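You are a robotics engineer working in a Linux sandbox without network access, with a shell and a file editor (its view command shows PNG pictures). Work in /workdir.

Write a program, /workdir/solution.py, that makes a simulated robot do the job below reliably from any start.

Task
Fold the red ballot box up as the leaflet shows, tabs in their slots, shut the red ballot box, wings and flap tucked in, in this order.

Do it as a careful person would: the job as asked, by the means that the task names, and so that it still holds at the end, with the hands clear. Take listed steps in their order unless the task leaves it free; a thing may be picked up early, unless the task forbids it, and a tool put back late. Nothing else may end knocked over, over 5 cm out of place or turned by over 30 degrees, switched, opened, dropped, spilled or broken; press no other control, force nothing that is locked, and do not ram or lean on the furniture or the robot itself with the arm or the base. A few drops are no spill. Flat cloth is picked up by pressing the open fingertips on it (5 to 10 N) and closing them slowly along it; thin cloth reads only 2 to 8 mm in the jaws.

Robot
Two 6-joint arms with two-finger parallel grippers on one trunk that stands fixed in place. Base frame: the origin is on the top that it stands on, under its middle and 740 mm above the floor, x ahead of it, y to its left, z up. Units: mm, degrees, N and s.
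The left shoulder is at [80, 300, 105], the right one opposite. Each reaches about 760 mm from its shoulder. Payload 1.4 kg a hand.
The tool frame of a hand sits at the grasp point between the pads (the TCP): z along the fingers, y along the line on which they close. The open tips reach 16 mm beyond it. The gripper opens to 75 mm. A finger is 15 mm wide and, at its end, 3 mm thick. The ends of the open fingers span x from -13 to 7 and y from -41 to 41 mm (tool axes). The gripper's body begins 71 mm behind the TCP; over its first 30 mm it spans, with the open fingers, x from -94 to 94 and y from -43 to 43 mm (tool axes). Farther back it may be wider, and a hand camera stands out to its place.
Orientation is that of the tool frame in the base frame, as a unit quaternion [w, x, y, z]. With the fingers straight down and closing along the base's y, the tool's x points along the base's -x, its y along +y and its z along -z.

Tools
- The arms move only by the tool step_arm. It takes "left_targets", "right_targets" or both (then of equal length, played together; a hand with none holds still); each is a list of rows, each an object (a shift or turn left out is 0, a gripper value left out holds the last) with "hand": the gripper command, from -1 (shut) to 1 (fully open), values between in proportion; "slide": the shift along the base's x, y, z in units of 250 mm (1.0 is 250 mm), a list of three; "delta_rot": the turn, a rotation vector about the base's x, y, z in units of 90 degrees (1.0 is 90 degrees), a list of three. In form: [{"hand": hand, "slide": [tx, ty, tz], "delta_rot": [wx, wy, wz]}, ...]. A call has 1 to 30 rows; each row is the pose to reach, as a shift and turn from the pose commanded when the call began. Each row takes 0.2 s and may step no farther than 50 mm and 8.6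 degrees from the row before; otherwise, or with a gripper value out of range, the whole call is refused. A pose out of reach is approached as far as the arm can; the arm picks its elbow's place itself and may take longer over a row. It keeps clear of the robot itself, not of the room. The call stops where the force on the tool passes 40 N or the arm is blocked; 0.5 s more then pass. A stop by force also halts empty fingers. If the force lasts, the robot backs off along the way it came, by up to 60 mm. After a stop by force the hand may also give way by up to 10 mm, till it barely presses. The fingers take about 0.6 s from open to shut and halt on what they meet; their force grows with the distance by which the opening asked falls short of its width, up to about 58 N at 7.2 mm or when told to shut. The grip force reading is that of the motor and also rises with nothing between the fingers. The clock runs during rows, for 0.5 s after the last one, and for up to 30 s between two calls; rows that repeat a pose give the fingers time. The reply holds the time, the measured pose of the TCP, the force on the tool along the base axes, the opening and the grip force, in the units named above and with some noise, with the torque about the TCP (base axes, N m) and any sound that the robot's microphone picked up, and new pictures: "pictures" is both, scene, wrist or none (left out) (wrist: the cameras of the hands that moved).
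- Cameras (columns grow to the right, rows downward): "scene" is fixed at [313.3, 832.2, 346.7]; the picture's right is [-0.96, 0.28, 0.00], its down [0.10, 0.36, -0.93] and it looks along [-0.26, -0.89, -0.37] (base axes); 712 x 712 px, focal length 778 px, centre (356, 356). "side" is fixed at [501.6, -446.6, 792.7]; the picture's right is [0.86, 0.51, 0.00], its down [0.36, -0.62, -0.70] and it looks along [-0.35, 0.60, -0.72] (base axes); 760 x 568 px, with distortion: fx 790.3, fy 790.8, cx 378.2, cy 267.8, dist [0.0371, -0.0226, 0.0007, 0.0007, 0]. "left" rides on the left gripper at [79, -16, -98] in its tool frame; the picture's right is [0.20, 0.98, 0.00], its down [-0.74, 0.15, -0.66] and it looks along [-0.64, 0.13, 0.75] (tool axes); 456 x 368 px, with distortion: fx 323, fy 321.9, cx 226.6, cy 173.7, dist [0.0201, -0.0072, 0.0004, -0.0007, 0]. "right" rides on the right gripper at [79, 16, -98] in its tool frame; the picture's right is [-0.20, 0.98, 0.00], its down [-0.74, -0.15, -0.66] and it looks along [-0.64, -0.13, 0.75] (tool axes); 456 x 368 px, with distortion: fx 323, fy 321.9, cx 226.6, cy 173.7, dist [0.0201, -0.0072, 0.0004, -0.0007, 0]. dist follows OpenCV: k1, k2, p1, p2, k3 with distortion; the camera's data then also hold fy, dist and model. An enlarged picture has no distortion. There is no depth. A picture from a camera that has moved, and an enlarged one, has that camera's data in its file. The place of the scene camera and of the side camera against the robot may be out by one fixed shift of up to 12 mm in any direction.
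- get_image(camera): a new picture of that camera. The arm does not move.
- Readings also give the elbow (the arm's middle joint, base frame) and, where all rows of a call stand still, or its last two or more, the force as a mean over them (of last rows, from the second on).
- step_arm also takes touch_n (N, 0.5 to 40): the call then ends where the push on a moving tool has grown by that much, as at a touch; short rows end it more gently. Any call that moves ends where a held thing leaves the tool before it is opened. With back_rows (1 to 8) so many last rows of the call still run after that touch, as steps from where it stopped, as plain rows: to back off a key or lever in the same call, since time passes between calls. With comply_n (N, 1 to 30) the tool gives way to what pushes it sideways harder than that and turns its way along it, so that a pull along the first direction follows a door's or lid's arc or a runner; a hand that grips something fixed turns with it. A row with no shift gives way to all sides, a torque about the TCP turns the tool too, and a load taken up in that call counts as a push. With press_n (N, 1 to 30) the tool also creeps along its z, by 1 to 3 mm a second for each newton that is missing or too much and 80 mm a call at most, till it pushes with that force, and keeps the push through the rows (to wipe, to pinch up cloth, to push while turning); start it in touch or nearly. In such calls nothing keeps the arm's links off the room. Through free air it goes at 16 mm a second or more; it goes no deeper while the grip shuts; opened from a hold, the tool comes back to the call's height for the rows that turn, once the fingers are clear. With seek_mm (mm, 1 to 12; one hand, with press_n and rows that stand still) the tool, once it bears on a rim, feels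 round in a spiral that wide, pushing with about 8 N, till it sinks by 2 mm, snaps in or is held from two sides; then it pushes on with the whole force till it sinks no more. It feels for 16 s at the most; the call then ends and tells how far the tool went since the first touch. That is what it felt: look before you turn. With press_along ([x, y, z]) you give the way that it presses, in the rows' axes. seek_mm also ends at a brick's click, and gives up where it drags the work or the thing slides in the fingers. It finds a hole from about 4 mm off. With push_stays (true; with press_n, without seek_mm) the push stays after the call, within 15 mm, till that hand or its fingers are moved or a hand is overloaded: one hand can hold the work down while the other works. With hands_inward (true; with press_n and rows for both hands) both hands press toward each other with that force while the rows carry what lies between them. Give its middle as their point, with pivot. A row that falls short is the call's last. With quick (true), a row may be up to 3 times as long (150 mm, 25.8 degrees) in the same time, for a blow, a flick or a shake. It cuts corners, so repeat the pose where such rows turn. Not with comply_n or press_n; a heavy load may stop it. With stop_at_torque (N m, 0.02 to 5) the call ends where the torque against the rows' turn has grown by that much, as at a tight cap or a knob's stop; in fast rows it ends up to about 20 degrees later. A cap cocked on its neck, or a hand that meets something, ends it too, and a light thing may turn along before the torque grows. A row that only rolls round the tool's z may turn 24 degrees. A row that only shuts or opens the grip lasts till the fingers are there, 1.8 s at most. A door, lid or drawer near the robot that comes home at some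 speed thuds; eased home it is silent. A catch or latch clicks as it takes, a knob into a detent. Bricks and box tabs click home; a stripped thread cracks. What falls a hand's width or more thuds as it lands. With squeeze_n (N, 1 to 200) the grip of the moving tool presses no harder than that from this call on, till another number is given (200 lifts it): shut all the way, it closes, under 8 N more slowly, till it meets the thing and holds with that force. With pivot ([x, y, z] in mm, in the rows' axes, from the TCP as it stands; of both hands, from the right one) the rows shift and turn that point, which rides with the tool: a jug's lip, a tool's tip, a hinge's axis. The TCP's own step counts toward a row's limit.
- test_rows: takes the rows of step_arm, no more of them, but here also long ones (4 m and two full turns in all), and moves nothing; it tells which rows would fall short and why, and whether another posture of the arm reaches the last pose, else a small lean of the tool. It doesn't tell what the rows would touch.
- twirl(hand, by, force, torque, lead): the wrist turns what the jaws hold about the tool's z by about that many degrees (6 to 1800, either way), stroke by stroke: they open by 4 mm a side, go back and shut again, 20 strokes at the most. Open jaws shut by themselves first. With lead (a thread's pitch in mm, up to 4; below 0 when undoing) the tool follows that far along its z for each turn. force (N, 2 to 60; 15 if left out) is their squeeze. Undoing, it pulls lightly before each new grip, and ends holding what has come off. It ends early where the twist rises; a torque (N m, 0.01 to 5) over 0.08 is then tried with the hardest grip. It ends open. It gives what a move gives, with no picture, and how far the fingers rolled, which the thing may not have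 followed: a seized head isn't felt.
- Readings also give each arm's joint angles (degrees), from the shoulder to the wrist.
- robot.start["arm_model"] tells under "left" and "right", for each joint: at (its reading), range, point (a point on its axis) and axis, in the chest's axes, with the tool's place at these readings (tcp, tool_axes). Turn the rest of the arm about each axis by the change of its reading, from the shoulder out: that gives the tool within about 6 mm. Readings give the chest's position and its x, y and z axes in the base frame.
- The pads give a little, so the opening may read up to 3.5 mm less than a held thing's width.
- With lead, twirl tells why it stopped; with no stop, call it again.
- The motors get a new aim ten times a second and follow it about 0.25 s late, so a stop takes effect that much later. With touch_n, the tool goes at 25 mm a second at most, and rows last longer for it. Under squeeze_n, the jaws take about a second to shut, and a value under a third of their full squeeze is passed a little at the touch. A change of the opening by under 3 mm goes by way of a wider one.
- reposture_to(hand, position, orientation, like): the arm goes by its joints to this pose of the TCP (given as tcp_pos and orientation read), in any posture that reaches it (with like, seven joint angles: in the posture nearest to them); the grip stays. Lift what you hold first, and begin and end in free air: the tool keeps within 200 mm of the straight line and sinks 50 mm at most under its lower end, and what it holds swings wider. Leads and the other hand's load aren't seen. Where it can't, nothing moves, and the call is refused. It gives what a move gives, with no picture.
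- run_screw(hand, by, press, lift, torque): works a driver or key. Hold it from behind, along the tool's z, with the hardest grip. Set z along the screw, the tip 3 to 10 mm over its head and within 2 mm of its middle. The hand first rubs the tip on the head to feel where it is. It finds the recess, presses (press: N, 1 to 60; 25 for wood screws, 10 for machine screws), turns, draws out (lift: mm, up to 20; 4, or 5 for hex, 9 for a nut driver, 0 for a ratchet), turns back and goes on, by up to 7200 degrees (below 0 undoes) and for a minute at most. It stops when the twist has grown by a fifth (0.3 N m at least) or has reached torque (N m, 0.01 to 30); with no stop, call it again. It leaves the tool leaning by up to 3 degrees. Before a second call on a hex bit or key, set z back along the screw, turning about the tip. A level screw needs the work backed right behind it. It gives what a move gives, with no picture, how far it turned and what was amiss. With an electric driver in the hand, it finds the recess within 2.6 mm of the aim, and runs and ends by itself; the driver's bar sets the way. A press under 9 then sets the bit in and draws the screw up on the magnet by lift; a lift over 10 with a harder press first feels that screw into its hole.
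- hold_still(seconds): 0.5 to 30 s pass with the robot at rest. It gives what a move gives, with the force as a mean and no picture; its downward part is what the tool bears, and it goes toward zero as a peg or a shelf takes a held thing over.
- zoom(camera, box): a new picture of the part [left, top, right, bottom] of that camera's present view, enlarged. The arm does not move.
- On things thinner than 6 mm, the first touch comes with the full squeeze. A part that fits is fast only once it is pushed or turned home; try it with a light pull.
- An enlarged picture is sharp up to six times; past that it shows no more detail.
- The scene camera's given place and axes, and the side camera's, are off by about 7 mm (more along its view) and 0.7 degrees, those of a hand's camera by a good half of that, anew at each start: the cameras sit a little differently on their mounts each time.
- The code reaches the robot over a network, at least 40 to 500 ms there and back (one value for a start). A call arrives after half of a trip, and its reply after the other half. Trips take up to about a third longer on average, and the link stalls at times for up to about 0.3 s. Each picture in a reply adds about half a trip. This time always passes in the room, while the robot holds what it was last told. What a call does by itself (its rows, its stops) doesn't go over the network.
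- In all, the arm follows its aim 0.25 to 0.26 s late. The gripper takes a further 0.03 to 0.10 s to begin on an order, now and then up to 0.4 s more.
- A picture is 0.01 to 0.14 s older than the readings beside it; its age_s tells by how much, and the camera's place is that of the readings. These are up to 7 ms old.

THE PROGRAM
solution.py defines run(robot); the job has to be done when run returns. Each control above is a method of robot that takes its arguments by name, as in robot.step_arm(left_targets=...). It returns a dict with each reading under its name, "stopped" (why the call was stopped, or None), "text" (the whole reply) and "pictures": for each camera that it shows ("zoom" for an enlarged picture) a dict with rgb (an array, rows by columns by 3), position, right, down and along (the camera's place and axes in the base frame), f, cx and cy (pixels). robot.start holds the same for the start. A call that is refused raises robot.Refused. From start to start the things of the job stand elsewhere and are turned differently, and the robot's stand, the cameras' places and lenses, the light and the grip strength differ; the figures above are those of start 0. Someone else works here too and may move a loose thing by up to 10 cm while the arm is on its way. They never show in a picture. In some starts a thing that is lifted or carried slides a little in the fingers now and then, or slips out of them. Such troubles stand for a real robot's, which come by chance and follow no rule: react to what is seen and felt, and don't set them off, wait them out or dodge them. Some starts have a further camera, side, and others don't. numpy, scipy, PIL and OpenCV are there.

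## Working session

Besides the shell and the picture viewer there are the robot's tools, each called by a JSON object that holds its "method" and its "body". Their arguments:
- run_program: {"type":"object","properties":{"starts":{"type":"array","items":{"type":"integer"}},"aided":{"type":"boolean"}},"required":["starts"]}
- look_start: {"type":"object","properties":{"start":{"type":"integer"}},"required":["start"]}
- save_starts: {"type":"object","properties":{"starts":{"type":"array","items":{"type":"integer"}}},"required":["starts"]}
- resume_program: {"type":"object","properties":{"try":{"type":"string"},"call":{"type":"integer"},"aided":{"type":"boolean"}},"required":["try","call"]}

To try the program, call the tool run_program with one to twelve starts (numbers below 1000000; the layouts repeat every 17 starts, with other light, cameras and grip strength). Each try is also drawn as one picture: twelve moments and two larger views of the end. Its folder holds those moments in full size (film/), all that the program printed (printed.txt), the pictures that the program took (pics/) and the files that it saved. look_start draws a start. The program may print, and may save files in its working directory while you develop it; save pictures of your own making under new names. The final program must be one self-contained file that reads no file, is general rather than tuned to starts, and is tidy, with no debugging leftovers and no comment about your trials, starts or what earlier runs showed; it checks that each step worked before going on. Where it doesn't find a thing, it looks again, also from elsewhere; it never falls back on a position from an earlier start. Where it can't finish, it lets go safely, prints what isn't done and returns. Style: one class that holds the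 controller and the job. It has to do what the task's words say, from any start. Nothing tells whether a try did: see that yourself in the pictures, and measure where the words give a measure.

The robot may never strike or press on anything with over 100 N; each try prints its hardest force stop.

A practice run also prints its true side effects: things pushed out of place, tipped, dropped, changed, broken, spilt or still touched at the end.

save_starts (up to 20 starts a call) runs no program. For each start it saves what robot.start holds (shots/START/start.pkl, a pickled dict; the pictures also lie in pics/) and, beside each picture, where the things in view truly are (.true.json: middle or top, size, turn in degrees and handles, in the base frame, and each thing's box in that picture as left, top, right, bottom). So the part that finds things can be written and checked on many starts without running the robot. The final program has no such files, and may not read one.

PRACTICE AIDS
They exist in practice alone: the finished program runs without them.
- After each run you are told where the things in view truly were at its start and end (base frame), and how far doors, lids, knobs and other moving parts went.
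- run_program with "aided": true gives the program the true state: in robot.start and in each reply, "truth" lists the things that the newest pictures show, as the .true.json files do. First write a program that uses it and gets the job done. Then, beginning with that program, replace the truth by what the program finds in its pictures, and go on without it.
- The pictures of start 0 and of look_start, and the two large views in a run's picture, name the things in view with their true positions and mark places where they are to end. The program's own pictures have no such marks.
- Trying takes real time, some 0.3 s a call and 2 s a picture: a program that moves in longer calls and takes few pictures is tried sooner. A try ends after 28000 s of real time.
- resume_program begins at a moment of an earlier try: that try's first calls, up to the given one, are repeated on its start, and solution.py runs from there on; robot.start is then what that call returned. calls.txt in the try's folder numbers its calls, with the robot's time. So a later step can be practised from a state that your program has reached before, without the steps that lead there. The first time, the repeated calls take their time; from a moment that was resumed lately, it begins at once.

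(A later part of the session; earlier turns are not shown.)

{"method": "run_program", "body": {"starts": [18,24,25,29,30,34,28,31,33,35], "aided": true}}

```text
start 18: the program ran to its end; ended at 1411 s after 619 calls; force stops 0; side effects: none; picture: runs/062_start18/film.png
truly, at the start (base frame, mm): red ballot box middle [133.0, -30.0, 2.0], turned 78.0 degrees; red ballot box left front ear middle [194.0, -165.0, 2.0], turned to -0.0 degrees (shut 90.0, open 0.0); red ballot box right inner wall middle [173.0, 165.0, 2.0], turned to 0.0 degrees (shut 90.0, open 0.0); red ballot box right front ear middle [242.0, 70.0, 2.0], turned to -0.0 degrees (shut 90.0, open 0.0); red ballot box right wall top middle [166.0, 131.0, 2.0], turned to 0.0 degrees (shut 90.0, open 0.0); red ballot box right outer wall middle [159.0, 97.0, 2.0], turned to -0.0 degrees (shut 90.0, open 0.0); red ballot box front wall middle [219.0, -48.0, 2.0], turned to 0.0 degrees (shut 90.0, open 0.0); red ballot box left inner wall middle [94.0, -225.0, 2.0], turned to 0.0 degrees (shut 90.0, open 0.0); red ballot box left wall top middle [100.0, -192.0, 2.0], turned to 0.0 degrees (shut 90.0, open 0.0); red ballot box left outer wall middle [107.0, -158.0, 2.0], turned to -0.0 degrees (shut 90.0, open 0.0); red ballot box right back ear middle [73.0, 105.0, 2.0], turned to -0.0 degrees (shut 90.0, open 0.0); red ballot box left back ear middle [25.0, -130.0, 2.0], turned to 0.0 degrees (shut 90.0, open 0.0)
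truly, at the end (base frame, mm): red ballot box middle [236.0, -1.0, 2.0], turned -92.0 degrees; red ballot box left wall top middle [239.0, 94.0, 65.0], turned to 81.2 degrees (shut 90.0, open 0.0); red ballot box left outer wall middle [239.0, 97.0, 33.0], turned to 89.6 degrees (shut 90.0, open 0.0); red ballot box left lid wing middle [242.0, 86.0, 39.0], turned to 89.2 degrees (shut 90.0, open 0.0); red ballot box left inner wall middle [239.0, 90.0, 35.0], turned to 98.0 degrees (shut 90.0, open 0.0); red ballot box right wall top middle [232.0, -96.0, 64.0], turned to 94.5 degrees (shut 90.0, open 0.0); red ballot box right outer wall middle [232.0, -100.0, 33.0], turned to 89.6 degrees (shut 90.0, open 0.0); red ballot box right lid wing middle [236.0, -89.0, 39.0], turned to 88.2 degrees (shut 90.0, open 0.0); red ballot box right inner wall middle [232.0, -93.0, 33.0], turned to 85.6 degrees (shut 90.0, open 0.0); red ballot box lid middle [238.0, -1.0, 62.0], turned to 93.4 degrees (shut 90.0, open 0.0); red ballot box back wall middle [293.0, -3.0, 33.0], turned to 88.9 degrees (shut 90.0, open 0.0); red ballot box front wall middle [179.0, 1.0, 33.0], turned to 89.9 degrees (shut 90.0, open 0.0)
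truly, parts that move: red ballot box left front ear turns from 90 (shut) to 0 (open) degrees: -0 at the start, -1.3 to 164.3 on the way, 89.5 at the end; red ballot box right inner wall turns from 90 (shut) to 0 (open) degrees: 0 at the start, -0.1 to 105.9 on the way, 85.6 at the end; red ballot box right front ear turns from 90 (shut) to 0 (open) degrees: -0 at the start, -1.4 to 159 on the way, 89.5 at the end; red ballot box right wall top turns from 90 (shut) to 0 (open) degrees: 0 at the start, 0 to 99.3 on the way, 94.5 at the end; red ballot box right outer wall turns from 90 (shut) to 0 (open) degrees: -0 at the start, -0.1 to 90.4 on the way, 89.6 at the end; red ballot box front wall turns from 90 (shut) to 0 (open) degrees: 0 at the start, 0 to 135 on the way, 89.9 at the end; red ballot box left inner wall turns from 90 (shut) to 0 (open) degrees: 0 at the start, 0 to 110.9 on the way, 98 at the end; red ballot box left wall top turns from 90 (shut) to 0 (open) degrees: 0 at the start, 0 to 98.7 on the way, 81.2 at the end
DONE n 619 t 1408.6 real 2424

start 24: the program ran to its end; ended at 1347 s after 604 calls; force stops 0; side effects: ballot box right dust is still touched; ballot box right roll is still touched; picture: runs/062_start24/film.png
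truly, at the start (base frame, mm): red ballot box middle [189.0, 48.0, 2.0], turned 68.0 degrees; red ballot box right inner wall middle [262.0, 233.0, 2.0], turned to 0.0 degrees (shut 90.0, open 0.0); red ballot box right wall top middle [250.0, 202.0, 2.0], turned to 0.0 degrees (shut 90.0, open 0.0); red ballot box right front ear middle [314.0, 128.0, 2.0], turned to -0.0 degrees (shut 90.0, open 0.0); red ballot box right outer wall middle [237.0, 169.0, 2.0], turned to -0.0 degrees (shut 90.0, open 0.0); red ballot box left front ear middle [226.0, -95.0, 2.0], turned to -0.0 degrees (shut 90.0, open 0.0); red ballot box right back ear middle [153.0, 192.0, 2.0], turned to -0.0 degrees (shut 90.0, open 0.0); red ballot box front wall middle [271.0, 16.0, 2.0], turned to 0.0 degrees (shut 90.0, open 0.0); red ballot box left inner wall middle [116.0, -137.0, 2.0], turned to 0.0 degrees (shut 90.0, open 0.0); red ballot box left wall top middle [129.0, -105.0, 2.0], turned to 0.0 degrees (shut 90.0, open 0.0); red ballot box right lid wing middle [67.0, 215.0, 2.0], turned to 0.0 degrees (shut 90.0, open 0.0); red ballot box left outer wall middle [142.0, -73.0, 2.0], turned to -0.0 degrees (shut 90.0, open 0.0); red ballot box back wall middle [107.0, 81.0, 2.0], turned to -0.0 degrees (shut 90.0, open 0.0); red ballot box lid middle [27.0, 112.0, 2.0], turned to -0.0 degrees (shut 90.0, open 0.0); red ballot box left back ear middle [65.0, -32.0, 2.0], turned to 0.0 degrees (shut 90.0, open 0.0)
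truly, at the end (base frame, mm): red ballot box middle [240.0, -7.0, 2.0], turned -88.0 degrees; red ballot box right wall top middle [243.0, -102.0, 64.0], turned to 95.3 degrees (shut 90.0, open 0.0); red ballot box right lid wing middle [241.0, -80.0, 69.0], turned to 126.6 degrees (shut 90.0, open 0.0); red ballot box right inner wall middle [243.0, -99.0, 33.0], turned to 84.0 degrees (shut 90.0, open 0.0); red ballot box right outer wall middle [243.0, -106.0, 33.0], turned to 89.4 degrees (shut 90.0, open 0.0); red ballot box right front ear middle [211.0, -103.0, 32.0], turned to 89.5 degrees (shut 90.0, open 0.0); red ballot box lid middle [246.0, -7.0, 87.0], turned to 66.9 degrees (shut 90.0, open 0.0); red ballot box left wall top middle [237.0, 88.0, 65.0], turned to 84.1 degrees (shut 90.0, open 0.0); red ballot box tuck flap middle [192.0, -9.0, 81.0], turned to 103.1 degrees (shut 90.0, open 0.0); red ballot box left lid wing middle [234.0, 80.0, 65.0], turned to 88.5 degrees (shut 90.0, open 0.0); red ballot box front wall middle [183.0, -9.0, 33.0], turned to 89.7 degrees (shut 90.0, open 0.0); red ballot box back wall middle [297.0, -5.0, 33.0], turned to 89.5 degrees (shut 90.0, open 0.0); red ballot box left outer wall middle [237.0, 91.0, 33.0], turned to 89.6 degrees (shut 90.0, open 0.0)
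truly, parts that move: red ballot box right inner wall turns from 90 (shut) to 0 (open) degrees: 0 at the start, 0 to 111 on the way, 84 at the end; red ballot box right wall top turns from 90 (shut) to 0 (open) degrees: 0 at the start, 0 to 99.2 on the way, 95.3 at the end; red ballot box right front ear turns from 90 (shut) to 0 (open) degrees: -0 at the start, -3.8 to 163 on the way, 89.5 at the end; red ballot box right outer wall turns from 90 (shut) to 0 (open) degrees: -0 at the start, -0 to 90.4 on the way, 89.4 at the end; red ballot box left front ear turns from 90 (shut) to 0 (open) degrees: -0 at the start, -3.8 to 164.5 on the way, 89.5 at the end; red ballot box right back ear turns from 90 (shut) to 0 (open) degrees: -0 at the start, -69 to 164.7 on the way, 89.5 at the end; red ballot box front wall turns from 90 (shut) to 0 (open) degrees: 0 at the start, 0 to 136.6 on the way, 89.7 at the end; red ballot box left inner wall turns from 90 (shut) to 0 (open) degrees: 0 at the start, 0 to 109.5 on the way, 95.2 at the end
UNFINISHED the lid is not shut n 604 t 1346.2 real 2512

start 25: the program ran to its end; ended at 1311 s after 550 calls; force stops 0; side effects: none; picture: runs/062_start25/film.png
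truly, at the start (base frame, mm): red ballot box middle [216.0, -7.0, 2.0], turned 73.0 degrees; red ballot box right inner wall middle [274.0, 183.0, 2.0], turned to 0.0 degrees (shut 90.0, open 0.0); red ballot box right wall top middle [264.0, 151.0, 2.0], turned to 0.0 degrees (shut 90.0, open 0.0); red ballot box left front ear middle [263.0, -147.0, 2.0], turned to -0.0 degrees (shut 90.0, open 0.0); red ballot box right front ear middle [334.0, 82.0, 2.0], turned to -0.0 degrees (shut 90.0, open 0.0); red ballot box right outer wall middle [254.0, 117.0, 2.0], turned to -0.0 degrees (shut 90.0, open 0.0); red ballot box left inner wall middle [157.0, -197.0, 2.0], turned to 0.0 degrees (shut 90.0, open 0.0); red ballot box left wall top middle [167.0, -165.0, 2.0], turned to 0.0 degrees (shut 90.0, open 0.0); red ballot box left outer wall middle [178.0, -131.0, 2.0], turned to -0.0 degrees (shut 90.0, open 0.0); red ballot box right back ear middle [168.0, 133.0, 2.0], turned to -0.0 degrees (shut 90.0, open 0.0); red ballot box front wall middle [300.0, -33.0, 2.0], turned to 0.0 degrees (shut 90.0, open 0.0); red ballot box right lid wing middle [81.0, 150.0, 2.0], turned to 0.0 degrees (shut 90.0, open 0.0); red ballot box left back ear middle [98.0, -96.0, 2.0], turned to 0.0 degrees (shut 90.0, open 0.0); red ballot box back wall middle [131.0, 19.0, 2.0], turned to -0.0 degrees (shut 90.0, open 0.0); red ballot box lid middle [48.0, 44.0, 2.0], turned to -0.0 degrees (shut 90.0, open 0.0)
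truly, at the end (base frame, mm): red ballot box middle [238.0, 0.0, 2.0], turned -92.0 degrees; red ballot box left wall top middle [242.0, 95.0, 65.0], turned to 84.2 degrees (shut 90.0, open 0.0); red ballot box right wall top middle [233.0, -95.0, 64.0], turned to 93.5 degrees (shut 90.0, open 0.0); red ballot box left outer wall middle [242.0, 98.0, 33.0], turned to 89.6 degrees (shut 90.0, open 0.0); red ballot box right outer wall middle [233.0, -99.0, 33.0], turned to 89.6 degrees (shut 90.0, open 0.0); red ballot box left inner wall middle [241.0, 91.0, 34.0], turned to 95.2 degrees (shut 90.0, open 0.0); red ballot box left lid wing middle [243.0, 87.0, 39.0], turned to 89.1 degrees (shut 90.0, open 0.0); red ballot box right lid wing middle [236.0, -88.0, 39.0], turned to 88.7 degrees (shut 90.0, open 0.0); red ballot box right inner wall middle [234.0, -92.0, 33.0], turned to 86.1 degrees (shut 90.0, open 0.0); red ballot box lid middle [238.0, 0.0, 62.0], turned to 92.2 degrees (shut 90.0, open 0.0); red ballot box back wall middle [294.0, -3.0, 33.0], turned to 90.1 degrees (shut 90.0, open 0.0); red ballot box front wall middle [181.0, 2.0, 33.0], turned to 90.2 degrees (shut 90.0, open 0.0)
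truly, parts that move: red ballot box right inner wall turns from 90 (shut) to 0 (open) degrees: 0 at the start, -0.1 to 110.6 on the way, 86.1 at the end; red ballot box right wall top turns from 90 (shut) to 0 (open) degrees: 0 at the start, 0 to 99.2 on the way, 93.5 at the end; red ballot box left front ear turns from 90 (shut) to 0 (open) degrees: -0 at the start, -1.8 to 165.9 on the way, 89.5 at the end; red ballot box right front ear turns from 90 (shut) to 0 (open) degrees: -0 at the start, -1.8 to 158.4 on the way, 90 at the end; red ballot box right outer wall turns from 90 (shut) to 0 (open) degrees: -0 at the start, -0.1 to 90.4 on the way, 89.6 at the end; red ballot box left inner wall turns from 90 (shut) to 0 (open) degrees: 0 at the start, 0 to 109.5 on the way, 95.2 at the end; red ballot box left wall top turns from 90 (shut) to 0 (open) degrees: 0 at the start, 0 to 99.2 on the way, 84.2 at the end; red ballot box left outer wall turns from 90 (shut) to 0 (open) degrees: -0 at the start, -0.1 to 90.4 on the way, 89.6 at the end
DONE n 550 t 1308.5 real 2229

start 29: the program ran to its end; ended at 1226 s after 540 calls; force stops 0; side effects: none; picture: runs/062_start29/film.png
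truly, at the start (base frame, mm): red ballot box middle [155.0, -46.0, 2.0], turned 103.0 degrees; red ballot box left front ear middle [267.0, -143.0, 2.0], turned to -0.0 degrees (shut 90.0, open 0.0); red ballot box left inner wall middle [201.0, -239.0, 2.0], turned to 0.0 degrees (shut 90.0, open 0.0); red ballot box left wall top middle [193.0, -206.0, 2.0], turned to 0.0 degrees (shut 90.0, open 0.0); red ballot box left outer wall middle [185.0, -172.0, 2.0], turned to -0.0 degrees (shut 90.0, open 0.0); red ballot box right front ear middle [212.0, 91.0, 2.0], turned to -0.0 degrees (shut 90.0, open 0.0); red ballot box front wall middle [241.0, -26.0, 2.0], turned to 0.0 degrees (shut 90.0, open 0.0); red ballot box right inner wall middle [110.0, 148.0, 2.0], turned to 0.0 degrees (shut 90.0, open 0.0); red ballot box left back ear middle [98.0, -182.0, 2.0], turned to 0.0 degrees (shut 90.0, open 0.0); red ballot box right wall top middle [118.0, 115.0, 2.0], turned to 0.0 degrees (shut 90.0, open 0.0); red ballot box right outer wall middle [126.0, 81.0, 2.0], turned to -0.0 degrees (shut 90.0, open 0.0); red ballot box back wall middle [69.0, -66.0, 2.0], turned to -0.0 degrees (shut 90.0, open 0.0); red ballot box left lid wing middle [10.0, -193.0, 2.0], turned to 0.0 degrees (shut 90.0, open 0.0); red ballot box right back ear middle [44.0, 52.0, 2.0], turned to -0.0 degrees (shut 90.0, open 0.0)
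truly, at the end (base frame, mm): red ballot box middle [238.0, 0.0, 2.0], turned -88.0 degrees; red ballot box left wall top middle [234.0, 95.0, 64.0], turned to 93.1 degrees (shut 90.0, open 0.0); red ballot box left outer wall middle [234.0, 98.0, 33.0], turned to 89.6 degrees (shut 90.0, open 0.0); red ballot box left lid wing middle [237.0, 87.0, 40.0], turned to 89.0 degrees (shut 90.0, open 0.0); red ballot box left inner wall middle [235.0, 91.0, 33.0], turned to 86.2 degrees (shut 90.0, open 0.0); red ballot box right wall top middle [241.0, -95.0, 65.0], turned to 81.3 degrees (shut 90.0, open 0.0); red ballot box right outer wall middle [241.0, -99.0, 33.0], turned to 89.6 degrees (shut 90.0, open 0.0); red ballot box right lid wing middle [243.0, -87.0, 40.0], turned to 89.0 degrees (shut 90.0, open 0.0); red ballot box right inner wall middle [241.0, -91.0, 35.0], turned to 97.9 degrees (shut 90.0, open 0.0); red ballot box lid middle [239.0, 0.0, 63.0], turned to 91.9 degrees (shut 90.0, open 0.0); red ballot box back wall middle [295.0, 2.0, 33.0], turned to 89.5 degrees (shut 90.0, open 0.0); red ballot box tuck flap middle [185.0, -2.0, 34.0], turned to 87.6 degrees (shut 90.0, open 0.0); red ballot box front wall middle [181.0, -2.0, 33.0], turned to 90.2 degrees (shut 90.0, open 0.0)
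truly, parts that move: red ballot box left front ear turns from 90 (shut) to 0 (open) degrees: -0 at the start, -1.2 to 164.7 on the way, 90 at the end; red ballot box left inner wall turns from 90 (shut) to 0 (open) degrees: 0 at the start, 0 to 110.8 on the way, 86.2 at the end; red ballot box left wall top turns from 90 (shut) to 0 (open) degrees: 0 at the start, 0 to 98.9 on the way, 93.1 at the end; red ballot box left outer wall turns from 90 (shut) to 0 (open) degrees: -0 at the start, -0.1 to 90.4 on the way, 89.6 at the end; red ballot box right front ear turns from 90 (shut) to 0 (open) degrees: -0 at the start, -1.2 to 157.1 on the way, 89.5 at the end; red ballot box front wall turns from 90 (shut) to 0 (open) degrees: 0 at the start, 0 to 134.9 on the way, 90.2 at the end; red ballot box right inner wall turns from 90 (shut) to 0 (open) degrees: 0 at the start, 0 to 107.1 on the way, 97.9 at the end; red ballot box left back ear turns from 90 (shut) to 0 (open) degrees: 0 at the start, -62.5 to 162.7 on the way, 90 at the end
DONE n 540 t 1224.8 real 2114

start 30: the program ran to its end; ended at 1272 s after 567 calls; force stops 0; side effects: none; picture: runs/062_start30/film.png
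truly, at the start (base frame, mm): red ballot box middle [164.0, -16.0, 2.0], turned 77.0 degrees; red ballot box right inner wall middle [209.0, 177.0, 2.0], turned to 0.0 degrees (shut 90.0, open 0.0); red ballot box left front ear middle [220.0, -153.0, 2.0], turned to -0.0 degrees (shut 90.0, open 0.0); red ballot box right front ear middle [276.0, 80.0, 2.0], turned to -0.0 degrees (shut 90.0, open 0.0); red ballot box right wall top middle [202.0, 144.0, 2.0], turned to 0.0 degrees (shut 90.0, open 0.0); red ballot box right outer wall middle [194.0, 110.0, 2.0], turned to -0.0 degrees (shut 90.0, open 0.0); red ballot box left inner wall middle [118.0, -210.0, 2.0], turned to 0.0 degrees (shut 90.0, open 0.0); red ballot box left wall top middle [126.0, -177.0, 2.0], turned to 0.0 degrees (shut 90.0, open 0.0); red ballot box front wall middle [249.0, -37.0, 2.0], turned to 0.0 degrees (shut 90.0, open 0.0); red ballot box left outer wall middle [134.0, -143.0, 2.0], turned to -0.0 degrees (shut 90.0, open 0.0); red ballot box right back ear middle [107.0, 120.0, 2.0], turned to -0.0 degrees (shut 90.0, open 0.0); red ballot box left back ear middle [52.0, -113.0, 2.0], turned to 0.0 degrees (shut 90.0, open 0.0); red ballot box right lid wing middle [19.0, 131.0, 2.0], turned to 0.0 degrees (shut 90.0, open 0.0); red ballot box back wall middle [78.0, 4.0, 2.0], turned to -0.0 degrees (shut 90.0, open 0.0)
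truly, at the end (base frame, mm): red ballot box middle [238.0, -1.0, 2.0], turned -92.0 degrees; red ballot box right wall top middle [235.0, -96.0, 64.0], turned to 93.9 degrees (shut 90.0, open 0.0); red ballot box right outer wall middle [234.0, -100.0, 33.0], turned to 89.6 degrees (shut 90.0, open 0.0); red ballot box right lid wing middle [237.0, -89.0, 39.0], turned to 88.3 degrees (shut 90.0, open 0.0); red ballot box right inner wall middle [235.0, -93.0, 33.0], turned to 86.1 degrees (shut 90.0, open 0.0); red ballot box left wall top middle [242.0, 94.0, 65.0], turned to 80.7 degrees (shut 90.0, open 0.0); red ballot box left outer wall middle [242.0, 97.0, 33.0], turned to 89.6 degrees (shut 90.0, open 0.0); red ballot box left inner wall middle [242.0, 90.0, 35.0], turned to 98.6 degrees (shut 90.0, open 0.0); red ballot box left lid wing middle [243.0, 86.0, 39.0], turned to 89.1 degrees (shut 90.0, open 0.0); red ballot box lid middle [239.0, -1.0, 62.0], turned to 91.8 degrees (shut 90.0, open 0.0); red ballot box back wall middle [295.0, -4.0, 33.0], turned to 90.5 degrees (shut 90.0, open 0.0); red ballot box front wall middle [182.0, 1.0, 33.0], turned to 89.8 degrees (shut 90.0, open 0.0)
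truly, parts that move: red ballot box right inner wall turns from 90 (shut) to 0 (open) degrees: 0 at the start, 0 to 110.8 on the way, 86.1 at the end; red ballot box left front ear turns from 90 (shut) to 0 (open) degrees: -0 at the start, -2.6 to 164.5 on the way, 89.5 at the end; red ballot box right front ear turns from 90 (shut) to 0 (open) degrees: -0 at the start, -2.6 to 159.1 on the way, 90 at the end; red ballot box right wall top turns from 90 (shut) to 0 (open) degrees: 0 at the start, 0 to 99.4 on the way, 93.9 at the end; red ballot box right outer wall turns from 90 (shut) to 0 (open) degrees: -0 at the start, -0.1 to 90.4 on the way, 89.6 at the end; red ballot box left inner wall turns from 90 (shut) to 0 (open) degrees: 0 at the start, 0 to 110.7 on the way, 98.6 at the end; red ballot box left wall top turns from 90 (shut) to 0 (open) degrees: 0 at the start, 0 to 99.4 on the way, 80.7 at the end; red ballot box front wall turns from 90 (shut) to 0 (open) degrees: 0 at the start, 0 to 135.8 on the way, 89.8 at the end
DONE n 567 t 1270.6 real 2223

start 34: the program ran to its end; ended at 1197 s after 579 calls; force stops 0; side effects: none; picture: runs/062_start34/film.png
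truly, at the start (base frame, mm): red ballot box middle [216.0, 196.0, 2.0], turned 118.0 degrees; red ballot box front wall middle [293.0, 237.0, 2.0], turned to 0.0 degrees (shut 90.0, open 0.0); red ballot box right front ear middle [236.0, 342.0, 2.0], turned to -0.0 degrees (shut 90.0, open 0.0); red ballot box left front ear middle [349.0, 131.0, 2.0], turned to -0.0 degrees (shut 90.0, open 0.0); red ballot box right outer wall middle [154.0, 310.0, 2.0], turned to -0.0 degrees (shut 90.0, open 0.0); red ballot box left outer wall middle [277.0, 81.0, 2.0], turned to -0.0 degrees (shut 90.0, open 0.0); red ballot box right wall top middle [138.0, 341.0, 2.0], turned to 0.0 degrees (shut 90.0, open 0.0); red ballot box left wall top middle [293.0, 50.0, 2.0], turned to 0.0 degrees (shut 90.0, open 0.0); red ballot box right inner wall middle [122.0, 371.0, 2.0], turned to 0.0 degrees (shut 90.0, open 0.0); red ballot box left inner wall middle [310.0, 20.0, 2.0], turned to 0.0 degrees (shut 90.0, open 0.0); red ballot box back wall middle [138.0, 154.0, 2.0], turned to -0.0 degrees (shut 90.0, open 0.0); red ballot box right back ear middle [83.0, 260.0, 2.0], turned to -0.0 degrees (shut 90.0, open 0.0); red ballot box left back ear middle [196.0, 49.0, 2.0], turned to 0.0 degrees (shut 90.0, open 0.0); red ballot box lid middle [61.0, 113.0, 2.0], turned to -0.0 degrees (shut 90.0, open 0.0); red ballot box right lid wing middle [10.0, 210.0, 2.0], turned to 0.0 degrees (shut 90.0, open 0.0); red ballot box left lid wing middle [114.0, 16.0, 2.0], turned to 0.0 degrees (shut 90.0, open 0.0)
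truly, at the end (base frame, mm): red ballot box middle [237.0, -3.0, 2.0], turned -88.0 degrees; red ballot box right wall top middle [240.0, -98.0, 65.0], turned to 82.6 degrees (shut 90.0, open 0.0); red ballot box left wall top middle [233.0, 92.0, 64.0], turned to 92.3 degrees (shut 90.0, open 0.0); red ballot box right outer wall middle [240.0, -101.0, 33.0], turned to 89.6 degrees (shut 90.0, open 0.0); red ballot box left outer wall middle [233.0, 96.0, 33.0], turned to 89.6 degrees (shut 90.0, open 0.0); red ballot box right inner wall middle [240.0, -94.0, 34.0], turned to 96.7 degrees (shut 90.0, open 0.0); red ballot box right lid wing middle [241.0, -90.0, 39.0], turned to 89.1 degrees (shut 90.0, open 0.0); red ballot box left lid wing middle [234.0, 85.0, 39.0], turned to 88.8 degrees (shut 90.0, open 0.0); red ballot box left inner wall middle [233.0, 89.0, 33.0], turned to 87.3 degrees (shut 90.0, open 0.0); red ballot box lid middle [236.0, -3.0, 62.0], turned to 91.2 degrees (shut 90.0, open 0.0); red ballot box back wall middle [292.0, -1.0, 33.0], turned to 91.0 degrees (shut 90.0, open 0.0); red ballot box tuck flap middle [183.0, -5.0, 32.0], turned to 88.4 degrees (shut 90.0, open 0.0); red ballot box front wall middle [180.0, -5.0, 33.0], turned to 89.3 degrees (shut 90.0, open 0.0)
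truly, parts that move: red ballot box front wall turns from 90 (shut) to 0 (open) degrees: 0 at the start, 0 to 134.5 on the way, 89.3 at the end; red ballot box right front ear turns from 90 (shut) to 0 (open) degrees: -0 at the start, -0.5 to 159.5 on the way, 89.5 at the end; red ballot box left front ear turns from 90 (shut) to 0 (open) degrees: -0 at the start, -0.7 to 164.5 on the way, 90 at the end; red ballot box right outer wall turns from 90 (shut) to 0 (open) degrees: -0 at the start, -0.1 to 90.4 on the way, 89.6 at the end; red ballot box left outer wall turns from 90 (shut) to 0 (open) degrees: -0 at the start, -0.1 to 90.4 on the way, 89.6 at the end; red ballot box right wall top turns from 90 (shut) to 0 (open) degrees: 0 at the start, 0 to 99.4 on the way, 82.6 at the end; red ballot box left wall top turns from 90 (shut) to 0 (open) degrees: 0 at the start, 0 to 99.4 on the way, 92.3 at the end; red ballot box right inner wall turns from 90 (shut) to 0 (open) degrees: 0 at the start, 0 to 110 on the way, 96.7 at the end
DONE n 579 t 1195.7 real 2190

start 28: the program ran to its end; ended at 1188 s after 546 calls; force stops 0; side effects: none; picture: runs/062_start28/film.png
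truly, at the start (base frame, mm): red ballot box middle [186.0, 17.0, 2.0], turned 80.0 degrees; red ballot box right inner wall middle [223.0, 212.0, 2.0], turned to 0.0 degrees (shut 90.0, open 0.0); red ballot box right front ear middle [293.0, 119.0, 2.0], turned to -0.0 degrees (shut 90.0, open 0.0); red ballot box right wall top middle [216.0, 179.0, 2.0], turned to 0.0 degrees (shut 90.0, open 0.0); red ballot box left front ear middle [250.0, -117.0, 2.0], turned to -0.0 degrees (shut 90.0, open 0.0); red ballot box right outer wall middle [210.0, 144.0, 2.0], turned to -0.0 degrees (shut 90.0, open 0.0); red ballot box left inner wall middle [150.0, -179.0, 2.0], turned to 0.0 degrees (shut 90.0, open 0.0); red ballot box left wall top middle [157.0, -146.0, 2.0], turned to 0.0 degrees (shut 90.0, open 0.0); red ballot box left outer wall middle [163.0, -111.0, 2.0], turned to -0.0 degrees (shut 90.0, open 0.0); red ballot box right back ear middle [123.0, 150.0, 2.0], turned to -0.0 degrees (shut 90.0, open 0.0); red ballot box front wall middle [273.0, 1.0, 2.0], turned to 0.0 degrees (shut 90.0, open 0.0); red ballot box left back ear middle [80.0, -86.0, 2.0], turned to 0.0 degrees (shut 90.0, open 0.0); red ballot box right lid wing middle [34.0, 157.0, 2.0], turned to 0.0 degrees (shut 90.0, open 0.0); red ballot box back wall middle [100.0, 32.0, 2.0], turned to -0.0 degrees (shut 90.0, open 0.0)
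truly, at the end (base frame, mm): red ballot box middle [241.0, 0.0, 2.0], turned -93.0 degrees; red ballot box left wall top middle [245.0, 95.0, 65.0], turned to 81.6 degrees (shut 90.0, open 0.0); red ballot box right wall top middle [236.0, -95.0, 65.0], turned to 84.3 degrees (shut 90.0, open 0.0); red ballot box left outer wall middle [245.0, 99.0, 33.0], turned to 89.6 degrees (shut 90.0, open 0.0); red ballot box right outer wall middle [236.0, -98.0, 33.0], turned to 89.6 degrees (shut 90.0, open 0.0); red ballot box left lid wing middle [248.0, 87.0, 39.0], turned to 89.1 degrees (shut 90.0, open 0.0); red ballot box left inner wall middle [245.0, 91.0, 35.0], turned to 97.7 degrees (shut 90.0, open 0.0); red ballot box right lid wing middle [240.0, -87.0, 39.0], turned to 89.1 degrees (shut 90.0, open 0.0); red ballot box right inner wall middle [236.0, -91.0, 34.0], turned to 95.0 degrees (shut 90.0, open 0.0); red ballot box lid middle [243.0, 0.0, 62.0], turned to 93.5 degrees (shut 90.0, open 0.0); red ballot box back wall middle [298.0, -3.0, 33.0], turned to 88.8 degrees (shut 90.0, open 0.0); red ballot box front wall middle [184.0, 3.0, 33.0], turned to 90.3 degrees (shut 90.0, open 0.0)
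truly, parts that move: red ballot box right inner wall turns from 90 (shut) to 0 (open) degrees: 0 at the start, 0 to 108.1 on the way, 95 at the end; red ballot box right front ear turns from 90 (shut) to 0 (open) degrees: -0 at the start, -0.8 to 157.6 on the way, 90 at the end; red ballot box right wall top turns from 90 (shut) to 0 (open) degrees: 0 at the start, 0 to 99.2 on the way, 84.3 at the end; red ballot box left front ear turns from 90 (shut) to 0 (open) degrees: -0 at the start, -0.8 to 165.2 on the way, 89.5 at the end; red ballot box right outer wall turns from 90 (shut) to 0 (open) degrees: -0 at the start, -0.1 to 90.4 on the way, 89.6 at the end; red ballot box left inner wall turns from 90 (shut) to 0 (open) degrees: 0 at the start, 0 to 109.9 on the way, 97.7 at the end; red ballot box left wall top turns from 90 (shut) to 0 (open) degrees: 0 at the start, 0 to 99.3 on the way, 81.6 at the end; red ballot box left outer wall turns from 90 (shut) to 0 (open) degrees: -0 at the start, -0.1 to 90.4 on the way, 89.6 at the end
DONE n 546 t 1187.0 real 1981

start 31: the program ran to its end; ended at 1090 s after 540 calls; force stops 0; side effects: none; picture: runs/062_start31/film.png
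truly, at the start (base frame, mm): red ballot box middle [164.0, 55.0, 2.0], turned 109.0 degrees; red ballot box right front ear middle [207.0, 197.0, 2.0], turned to -0.0 degrees (shut 90.0, open 0.0); red ballot box left inner wall middle [229.0, -133.0, 2.0], turned to 0.0 degrees (shut 90.0, open 0.0); red ballot box front wall middle [247.0, 84.0, 2.0], turned to 0.0 degrees (shut 90.0, open 0.0); red ballot box left wall top middle [218.0, -101.0, 2.0], turned to 0.0 degrees (shut 90.0, open 0.0); red ballot box left front ear middle [285.0, -30.0, 2.0], turned to -0.0 degrees (shut 90.0, open 0.0); red ballot box right wall top middle [110.0, 211.0, 2.0], turned to 0.0 degrees (shut 90.0, open 0.0); red ballot box left outer wall middle [206.0, -68.0, 2.0], turned to -0.0 degrees (shut 90.0, open 0.0); red ballot box right outer wall middle [122.0, 178.0, 2.0], turned to -0.0 degrees (shut 90.0, open 0.0); red ballot box right inner wall middle [99.0, 243.0, 2.0], turned to 0.0 degrees (shut 90.0, open 0.0); red ballot box left back ear middle [121.0, -87.0, 2.0], turned to 0.0 degrees (shut 90.0, open 0.0); red ballot box right back ear middle [43.0, 140.0, 2.0], turned to -0.0 degrees (shut 90.0, open 0.0); red ballot box left lid wing middle [35.0, -106.0, 2.0], turned to 0.0 degrees (shut 90.0, open 0.0); red ballot box back wall middle [81.0, 26.0, 2.0], turned to -0.0 degrees (shut 90.0, open 0.0)
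truly, at the end (base frame, mm): red ballot box middle [238.0, -2.0, 2.0], turned -88.0 degrees; red ballot box right wall top middle [241.0, -97.0, 65.0], turned to 81.5 degrees (shut 90.0, open 0.0); red ballot box right outer wall middle [241.0, -101.0, 33.0], turned to 89.6 degrees (shut 90.0, open 0.0); red ballot box right lid wing middle [242.0, -89.0, 39.0], turned to 89.1 degrees (shut 90.0, open 0.0); red ballot box right inner wall middle [241.0, -93.0, 35.0], turned to 97.8 degrees (shut 90.0, open 0.0); red ballot box left wall top middle [234.0, 93.0, 64.0], turned to 94.0 degrees (shut 90.0, open 0.0); red ballot box left outer wall middle [234.0, 96.0, 33.0], turned to 89.6 degrees (shut 90.0, open 0.0); red ballot box left lid wing middle [235.0, 86.0, 39.0], turned to 88.1 degrees (shut 90.0, open 0.0); red ballot box left inner wall middle [235.0, 90.0, 33.0], turned to 86.2 degrees (shut 90.0, open 0.0); red ballot box lid middle [237.0, -2.0, 62.0], turned to 90.9 degrees (shut 90.0, open 0.0); red ballot box back wall middle [294.0, 0.0, 33.0], turned to 91.2 degrees (shut 90.0, open 0.0); red ballot box tuck flap middle [184.0, -4.0, 32.0], turned to 88.7 degrees (shut 90.0, open 0.0); red ballot box front wall middle [181.0, -4.0, 33.0], turned to 89.1 degrees (shut 90.0, open 0.0)
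truly, parts that move: red ballot box right front ear turns from 90 (shut) to 0 (open) degrees: -0 at the start, -0.2 to 160 on the way, 89.5 at the end; red ballot box left inner wall turns from 90 (shut) to 0 (open) degrees: 0 at the start, -0.2 to 111.2 on the way, 86.2 at the end; red ballot box front wall turns from 90 (shut) to 0 (open) degrees: 0 at the start, 0 to 133.2 on the way, 89.1 at the end; red ballot box left wall top turns from 90 (shut) to 0 (open) degrees: 0 at the start, 0 to 99.3 on the way, 94 at the end; red ballot box left front ear turns from 90 (shut) to 0 (open) degrees: -0 at the start, -1.2 to 165 on the way, 90 at the end; red ballot box right wall top turns from 90 (shut) to 0 (open) degrees: 0 at the start, 0 to 99.3 on the way, 81.5 at the end; red ballot box left outer wall turns from 90 (shut) to 0 (open) degrees: -0 at the start, -0.6 to 90.4 on the way, 89.6 at the end; red ballot box right outer wall turns from 90 (shut) to 0 (open) degrees: -0 at the start, -0 to 90.4 on the way, 89.6 at the end
DONE n 540 t 1089.6 real 1812

start 33: the program ran to its end; ended at 1629 s after 658 calls; force stops 0; side effects: none; picture: runs/062_start33/film.png
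truly, at the start (base frame, mm): red ballot box middle [167.0, 83.0, 2.0], turned 89.0 degrees; red ballot box right front ear middle [255.0, 202.0, 2.0], turned to -0.0 degrees (shut 90.0, open 0.0); red ballot box right inner wall middle [169.0, 282.0, 2.0], turned to 0.0 degrees (shut 90.0, open 0.0); red ballot box right wall top middle [169.0, 248.0, 2.0], turned to 0.0 degrees (shut 90.0, open 0.0); red ballot box right outer wall middle [168.0, 213.0, 2.0], turned to -0.0 degrees (shut 90.0, open 0.0); red ballot box front wall middle [255.0, 82.0, 2.0], turned to 0.0 degrees (shut 90.0, open 0.0); red ballot box left inner wall middle [165.0, -116.0, 2.0], turned to 0.0 degrees (shut 90.0, open 0.0); red ballot box left front ear middle [253.0, -38.0, 2.0], turned to -0.0 degrees (shut 90.0, open 0.0); red ballot box left wall top middle [165.0, -82.0, 2.0], turned to 0.0 degrees (shut 90.0, open 0.0); red ballot box right back ear middle [82.0, 204.0, 2.0], turned to -0.0 degrees (shut 90.0, open 0.0); red ballot box left outer wall middle [166.0, -47.0, 2.0], turned to -0.0 degrees (shut 90.0, open 0.0); red ballot box back wall middle [79.0, 84.0, 2.0], turned to -0.0 degrees (shut 90.0, open 0.0); red ballot box left back ear middle [79.0, -36.0, 2.0], turned to 0.0 degrees (shut 90.0, open 0.0); red ballot box right lid wing middle [-7.0, 195.0, 2.0], turned to 0.0 degrees (shut 90.0, open 0.0)
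truly, at the end (base frame, mm): red ballot box middle [241.0, 3.0, 2.0], turned -92.0 degrees; red ballot box left wall top middle [244.0, 98.0, 65.0], turned to 82.6 degrees (shut 90.0, open 0.0); red ballot box right wall top middle [238.0, -92.0, 65.0], turned to 82.7 degrees (shut 90.0, open 0.0); red ballot box left outer wall middle [245.0, 102.0, 33.0], turned to 89.6 degrees (shut 90.0, open 0.0); red ballot box right outer wall middle [238.0, -95.0, 33.0], turned to 89.6 degrees (shut 90.0, open 0.0); red ballot box left lid wing middle [246.0, 91.0, 39.0], turned to 89.1 degrees (shut 90.0, open 0.0); red ballot box left inner wall middle [244.0, 95.0, 34.0], turned to 96.7 degrees (shut 90.0, open 0.0); red ballot box right lid wing middle [240.0, -84.0, 39.0], turned to 89.1 degrees (shut 90.0, open 0.0); red ballot box right inner wall middle [238.0, -88.0, 34.0], turned to 96.6 degrees (shut 90.0, open 0.0); red ballot box lid middle [242.0, 3.0, 62.0], turned to 91.9 degrees (shut 90.0, open 0.0); red ballot box back wall middle [297.0, 1.0, 33.0], turned to 90.3 degrees (shut 90.0, open 0.0); red ballot box tuck flap middle [188.0, 5.0, 32.0], turned to 87.6 degrees (shut 90.0, open 0.0); red ballot box front wall middle [185.0, 5.0, 33.0], turned to 89.9 degrees (shut 90.0, open 0.0)
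truly, parts that move: red ballot box right front ear turns from 90 (shut) to 0 (open) degrees: -0 at the start, -2.3 to 158.5 on the way, 90.4 at the end; red ballot box right inner wall turns from 90 (shut) to 0 (open) degrees: 0 at the start, 0 to 110.8 on the way, 96.6 at the end; red ballot box right wall top turns from 90 (shut) to 0 (open) degrees: 0 at the start, 0 to 99.3 on the way, 82.7 at the end; red ballot box right outer wall turns from 90 (shut) to 0 (open) degrees: -0 at the start, -0 to 90.5 on the way, 89.6 at the end; red ballot box front wall turns from 90 (shut) to 0 (open) degrees: 0 at the start, 0 to 135.7 on the way, 89.9 at the end; red ballot box left inner wall turns from 90 (shut) to 0 (open) degrees: 0 at the start, 0 to 106.1 on the way, 96.7 at the end; red ballot box left front ear turns from 90 (shut) to 0 (open) degrees: -0 at the start, -2.3 to 165.7 on the way, 89.5 at the end; red ballot box left wall top turns from 90 (shut) to 0 (open) degrees: 0 at the start, 0 to 99 on the way, 82.6 at the end
DONE n 658 t 1627.0 real 2746

start 35: the program ran to its end; ended at 1227 s after 591 calls; force stops 0; side effects: none; picture: runs/062_start35/film.png
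truly, at the start (base frame, mm): red ballot box middle [133.0, -30.0, 2.0], turned 78.0 degrees; red ballot box left front ear middle [194.0, -165.0, 2.0], turned to -0.0 degrees (shut 90.0, open 0.0); red ballot box right inner wall middle [173.0, 165.0, 2.0], turned to 0.0 degrees (shut 90.0, open 0.0); red ballot box right front ear middle [242.0, 70.0, 2.0], turned to -0.0 degrees (shut 90.0, open 0.0); red ballot box right wall top middle [166.0, 131.0, 2.0], turned to 0.0 degrees (shut 90.0, open 0.0); red ballot box right outer wall middle [159.0, 97.0, 2.0], turned to -0.0 degrees (shut 90.0, open 0.0); red ballot box front wall middle [219.0, -48.0, 2.0], turned to 0.0 degrees (shut 90.0, open 0.0); red ballot box left inner wall middle [94.0, -225.0, 2.0], turned to 0.0 degrees (shut 90.0, open 0.0); red ballot box left wall top middle [100.0, -192.0, 2.0], turned to 0.0 degrees (shut 90.0, open 0.0); red ballot box left outer wall middle [107.0, -158.0, 2.0], turned to -0.0 degrees (shut 90.0, open 0.0); red ballot box right back ear middle [73.0, 105.0, 2.0], turned to -0.0 degrees (shut 90.0, open 0.0); red ballot box left back ear middle [25.0, -130.0, 2.0], turned to 0.0 degrees (shut 90.0, open 0.0)
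truly, at the end (base frame, mm): red ballot box middle [235.0, 0.0, 2.0], turned -92.0 degrees; red ballot box left wall top middle [239.0, 95.0, 65.0], turned to 81.1 degrees (shut 90.0, open 0.0); red ballot box left outer wall middle [239.0, 98.0, 33.0], turned to 89.6 degrees (shut 90.0, open 0.0); red ballot box left lid wing middle [243.0, 87.0, 39.0], turned to 89.1 degrees (shut 90.0, open 0.0); red ballot box left inner wall middle [239.0, 91.0, 35.0], turned to 98.2 degrees (shut 90.0, open 0.0); red ballot box right wall top middle [231.0, -95.0, 64.0], turned to 93.9 degrees (shut 90.0, open 0.0); red ballot box right outer wall middle [231.0, -99.0, 33.0], turned to 89.6 degrees (shut 90.0, open 0.0); red ballot box right lid wing middle [237.0, -88.0, 39.0], turned to 88.5 degrees (shut 90.0, open 0.0); red ballot box right inner wall middle [232.0, -92.0, 33.0], turned to 86.0 degrees (shut 90.0, open 0.0); red ballot box lid middle [239.0, 0.0, 62.0], turned to 94.7 degrees (shut 90.0, open 0.0); red ballot box back wall middle [293.0, -2.0, 33.0], turned to 87.6 degrees (shut 90.0, open 0.0); red ballot box front wall middle [179.0, 2.0, 33.0], turned to 90.1 degrees (shut 90.0, open 0.0)
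truly, parts that move: red ballot box left front ear turns from 90 (shut) to 0 (open) degrees: -0 at the start, -1.2 to 165.5 on the way, 89.5 at the end; red ballot box right inner wall turns from 90 (shut) to 0 (open) degrees: 0 at the start, -0.2 to 109.7 on the way, 86 at the end; red ballot box right front ear turns from 90 (shut) to 0 (open) degrees: -0 at the start, -1.2 to 159 on the way, 89.5 at the end; red ballot box right wall top turns from 90 (shut) to 0 (open) degrees: 0 at the start, 0 to 99 on the way, 93.9 at the end; red ballot box right outer wall turns from 90 (shut) to 0 (open) degrees: -0 at the start, -0.4 to 90.4 on the way, 89.6 at the end; red ballot box front wall turns from 90 (shut) to 0 (open) degrees: 0 at the start, 0 to 134.9 on the way, 90.1 at the end; red ballot box left inner wall turns from 90 (shut) to 0 (open) degrees: 0 at the start, 0 to 110.3 on the way, 98.2 at the end; red ballot box left wall top turns from 90 (shut) to 0 (open) degrees: 0 at the start, 0 to 99.3 on the way, 81.1 at the end
DONE n 591 t 1226.8 real 2271
```

```bash
cd /workdir; cp solution.py dev/solution_062.py; grep 'Trouble\|UNFIN' runs/062*/log.txt | cut -c1-220; for r in runs/062*; do echo $r $(grep STEP $r/log.txt | sed 's/STEP //; s/ t [0-9.]* real.*//' | sed "s/.*\['\([a-z +-]*\)'.*/\1/; s/.*table.*/drag/" | tr '\n' ',' ); done
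```

```text
runs/062_start24/log.txt:UNFINISHED the lid is not shut
runs/062_start18 front,drag,back,back,outer-,front ear-,back ear-,back,outer-,outer+,front ear+,back ear+,front ear+,outer+,wing+,wing-,flap,lid,lid,
runs/062_start24 front,drag,back,outer-,front ear-,back ear-,back,outer-,outer+,front ear+,back ear+,outer+,wing+,wing-,flap,lid,lid,lid,lid,
runs/062_start25 front,drag,back,outer-,front ear-,back ear-,back,outer-,outer+,front ear+,back ear+,outer+,wing+,wing-,flap,lid,lid,
runs/062_start28 front,drag,back,outer-,front ear-,back ear-,back,outer-,outer+,front ear+,back ear+,outer+,wing+,wing-,flap,lid,lid,
runs/062_start29 front,drag,back,outer+,front ear+,back ear+,back,outer+,outer-,front ear-,back ear-,outer-,wing-,wing+,flap,lid,lid,
runs/062_start30 front,drag,back,outer-,front ear-,back ear-,back,outer-,outer+,front ear+,back ear+,outer+,wing+,wing-,wing-,wing-,flap,lid,lid,
runs/062_start31 front,drag,back,outer+,front ear+,back ear+,back,outer+,outer-,front ear-,back ear-,outer-,wing-,wing+,flap,lid,lid,
runs/062_start33 front,drag,back,outer-,front ear-,back ear-,back,outer-,outer+,front ear+,back ear+,front ear+,outer+,wing+,wing+,wing+,wing-,flap,lid,lid,
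runs/062_start34 front,drag,drag,back,outer+,front ear+,back ear+,back,outer+,outer-,front ear-,back ear-,outer-,wing-,wing+,flap,lid,lid,
runs/062_start35 front,drag,back,outer-,front ear-,back ear-,back,outer-,outer+,front ear+,back ear+,outer+,wing+,wing-,wing-,wing-,flap,lid,lid,
```

```bash
cd /workdir && grep -n "STEP\|look#" runs/062_start24/log.txt | tail -28 | cut -c1-220
```

```text
144:STEP a side wall is not raised ['outer+', 'front ear+', 'back ear+'] t 607.9 real 871
145:STEP the front ear is not folded in ['front ear+', 'back ear+'] t 607.9 real 871
147:look#307  [237,3,2] -75/0 
152:look#319 L[-44,-54,25]f[-0,-0,2]g2 [237,4,2] -75/0 
165:look#343 L[-45,-54,24]f[-0,-0,3]g2 [236,4,2] -75/0 B=87 L=-8 fe+=90 be+=-34
167:STEP the back ear is not folded in ['back ear+', 'front ear+'] t 774.0 real 1256
183:look#365 L[-45,-54,24]f[0,-0,3]g2 [236,4,2] -75/0 B=87 L=-8 fe+=90 be+=86
193:look#380 L[-45,-55,24]f[-1,-0,3]g2 [236,8,2] -74/0 B=87 L=-8 fe+=90 be+=86 o+=41
195:STEP the tabs are not in their slots ['outer+', 'top+', 'inner+'] t 884.6 real 1518
212:look#405 L[-44,-55,24]f[-1,-0,4]g2 [235,8,2] -74/0 
214:STEP a wing is not folded in ['wing+'] t 956.9 real 1682
225:look#421 L[-44,-55,24]f[-1,-0,4]g2 [235,8,2] -75/0 B=91 L=-9 w+=88
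227:STEP a wing is not folded in ['wing-'] t 989.3 real 1798
230:look#434  [237,-4,2] -104/0 B=91 L=-9 w+=88
235:look#446 R[46,-54,25]f[0,-0,2]g2 [237,-6,2] -105/0 B=91 L=-9 w+=88
245:look#462 R[45,-53,24]f[-0,-0,4]g2 [234,-5,2] -104/0 B=91 L=-6 w+=88 w-=87
247:STEP the flap is not folded ['flap'] t 1089.8 real 1997
250:look#474  [237,-1,2] -92/0 B=91 L=-7 w+=88 w-=87
255:look#485 R[83,-1,66]f[-1,-3,20]g0 [237,-2,2] -92/0 B=91 L=-7 fe+=90 be+=90 o+=90 t+=95 i+=86 w+=88 w-=87
265:look#501 R[80,0,63]f[-2,-2,18]g0 [237,-3,2] -91/0 B=85 L=-6 P=53 fe+=90 be+=90 o+=90 t+=95 i+=85 w+=88 w-=87
267:STEP the lid is not folded ['lid'] t 1165.9 real 2146
275:look#514 R[79,1,63]f[-2,-3,18]g0 [236,-4,2] -90/0 B=91 L=65 P=53 fe+=90 be+=90 o+=90 t+=95 i+=85 w+=113 w-=88
277:STEP the lid is not shut ['lid', 'flap'] t 1200.3 real 2235
299:look#542 R[78,1,62]f[-2,-3,18]g0 [237,-5,2] -90/0 B=90 L=66 P=105 fe+=90? be+=90? o+=90 t+=95 i+=84 w+=120 w-=88
301:STEP the lid is not shut ['lid', 'flap'] t 1245.3 real 2343
326:look#573 R[78,2,61]f[-2,-3,17]g0 [239,-7,2] -89/0 B=90 L=66 P=104 fe+=90? be+=90? o+=89 t+=95 i+=84 w+=122 w-=88
328:STEP the lid is not shut ['lid', 'flap'] t 1298.6 real 2443
353:look#604 R[77,2,60]f[-1,-3,17]g0 [240,-7,2] -88/0 B=90 L=67 P=103 fe+=90? be+=90? o+=89 t+=95 i+=84 w+=127 w-=88
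```

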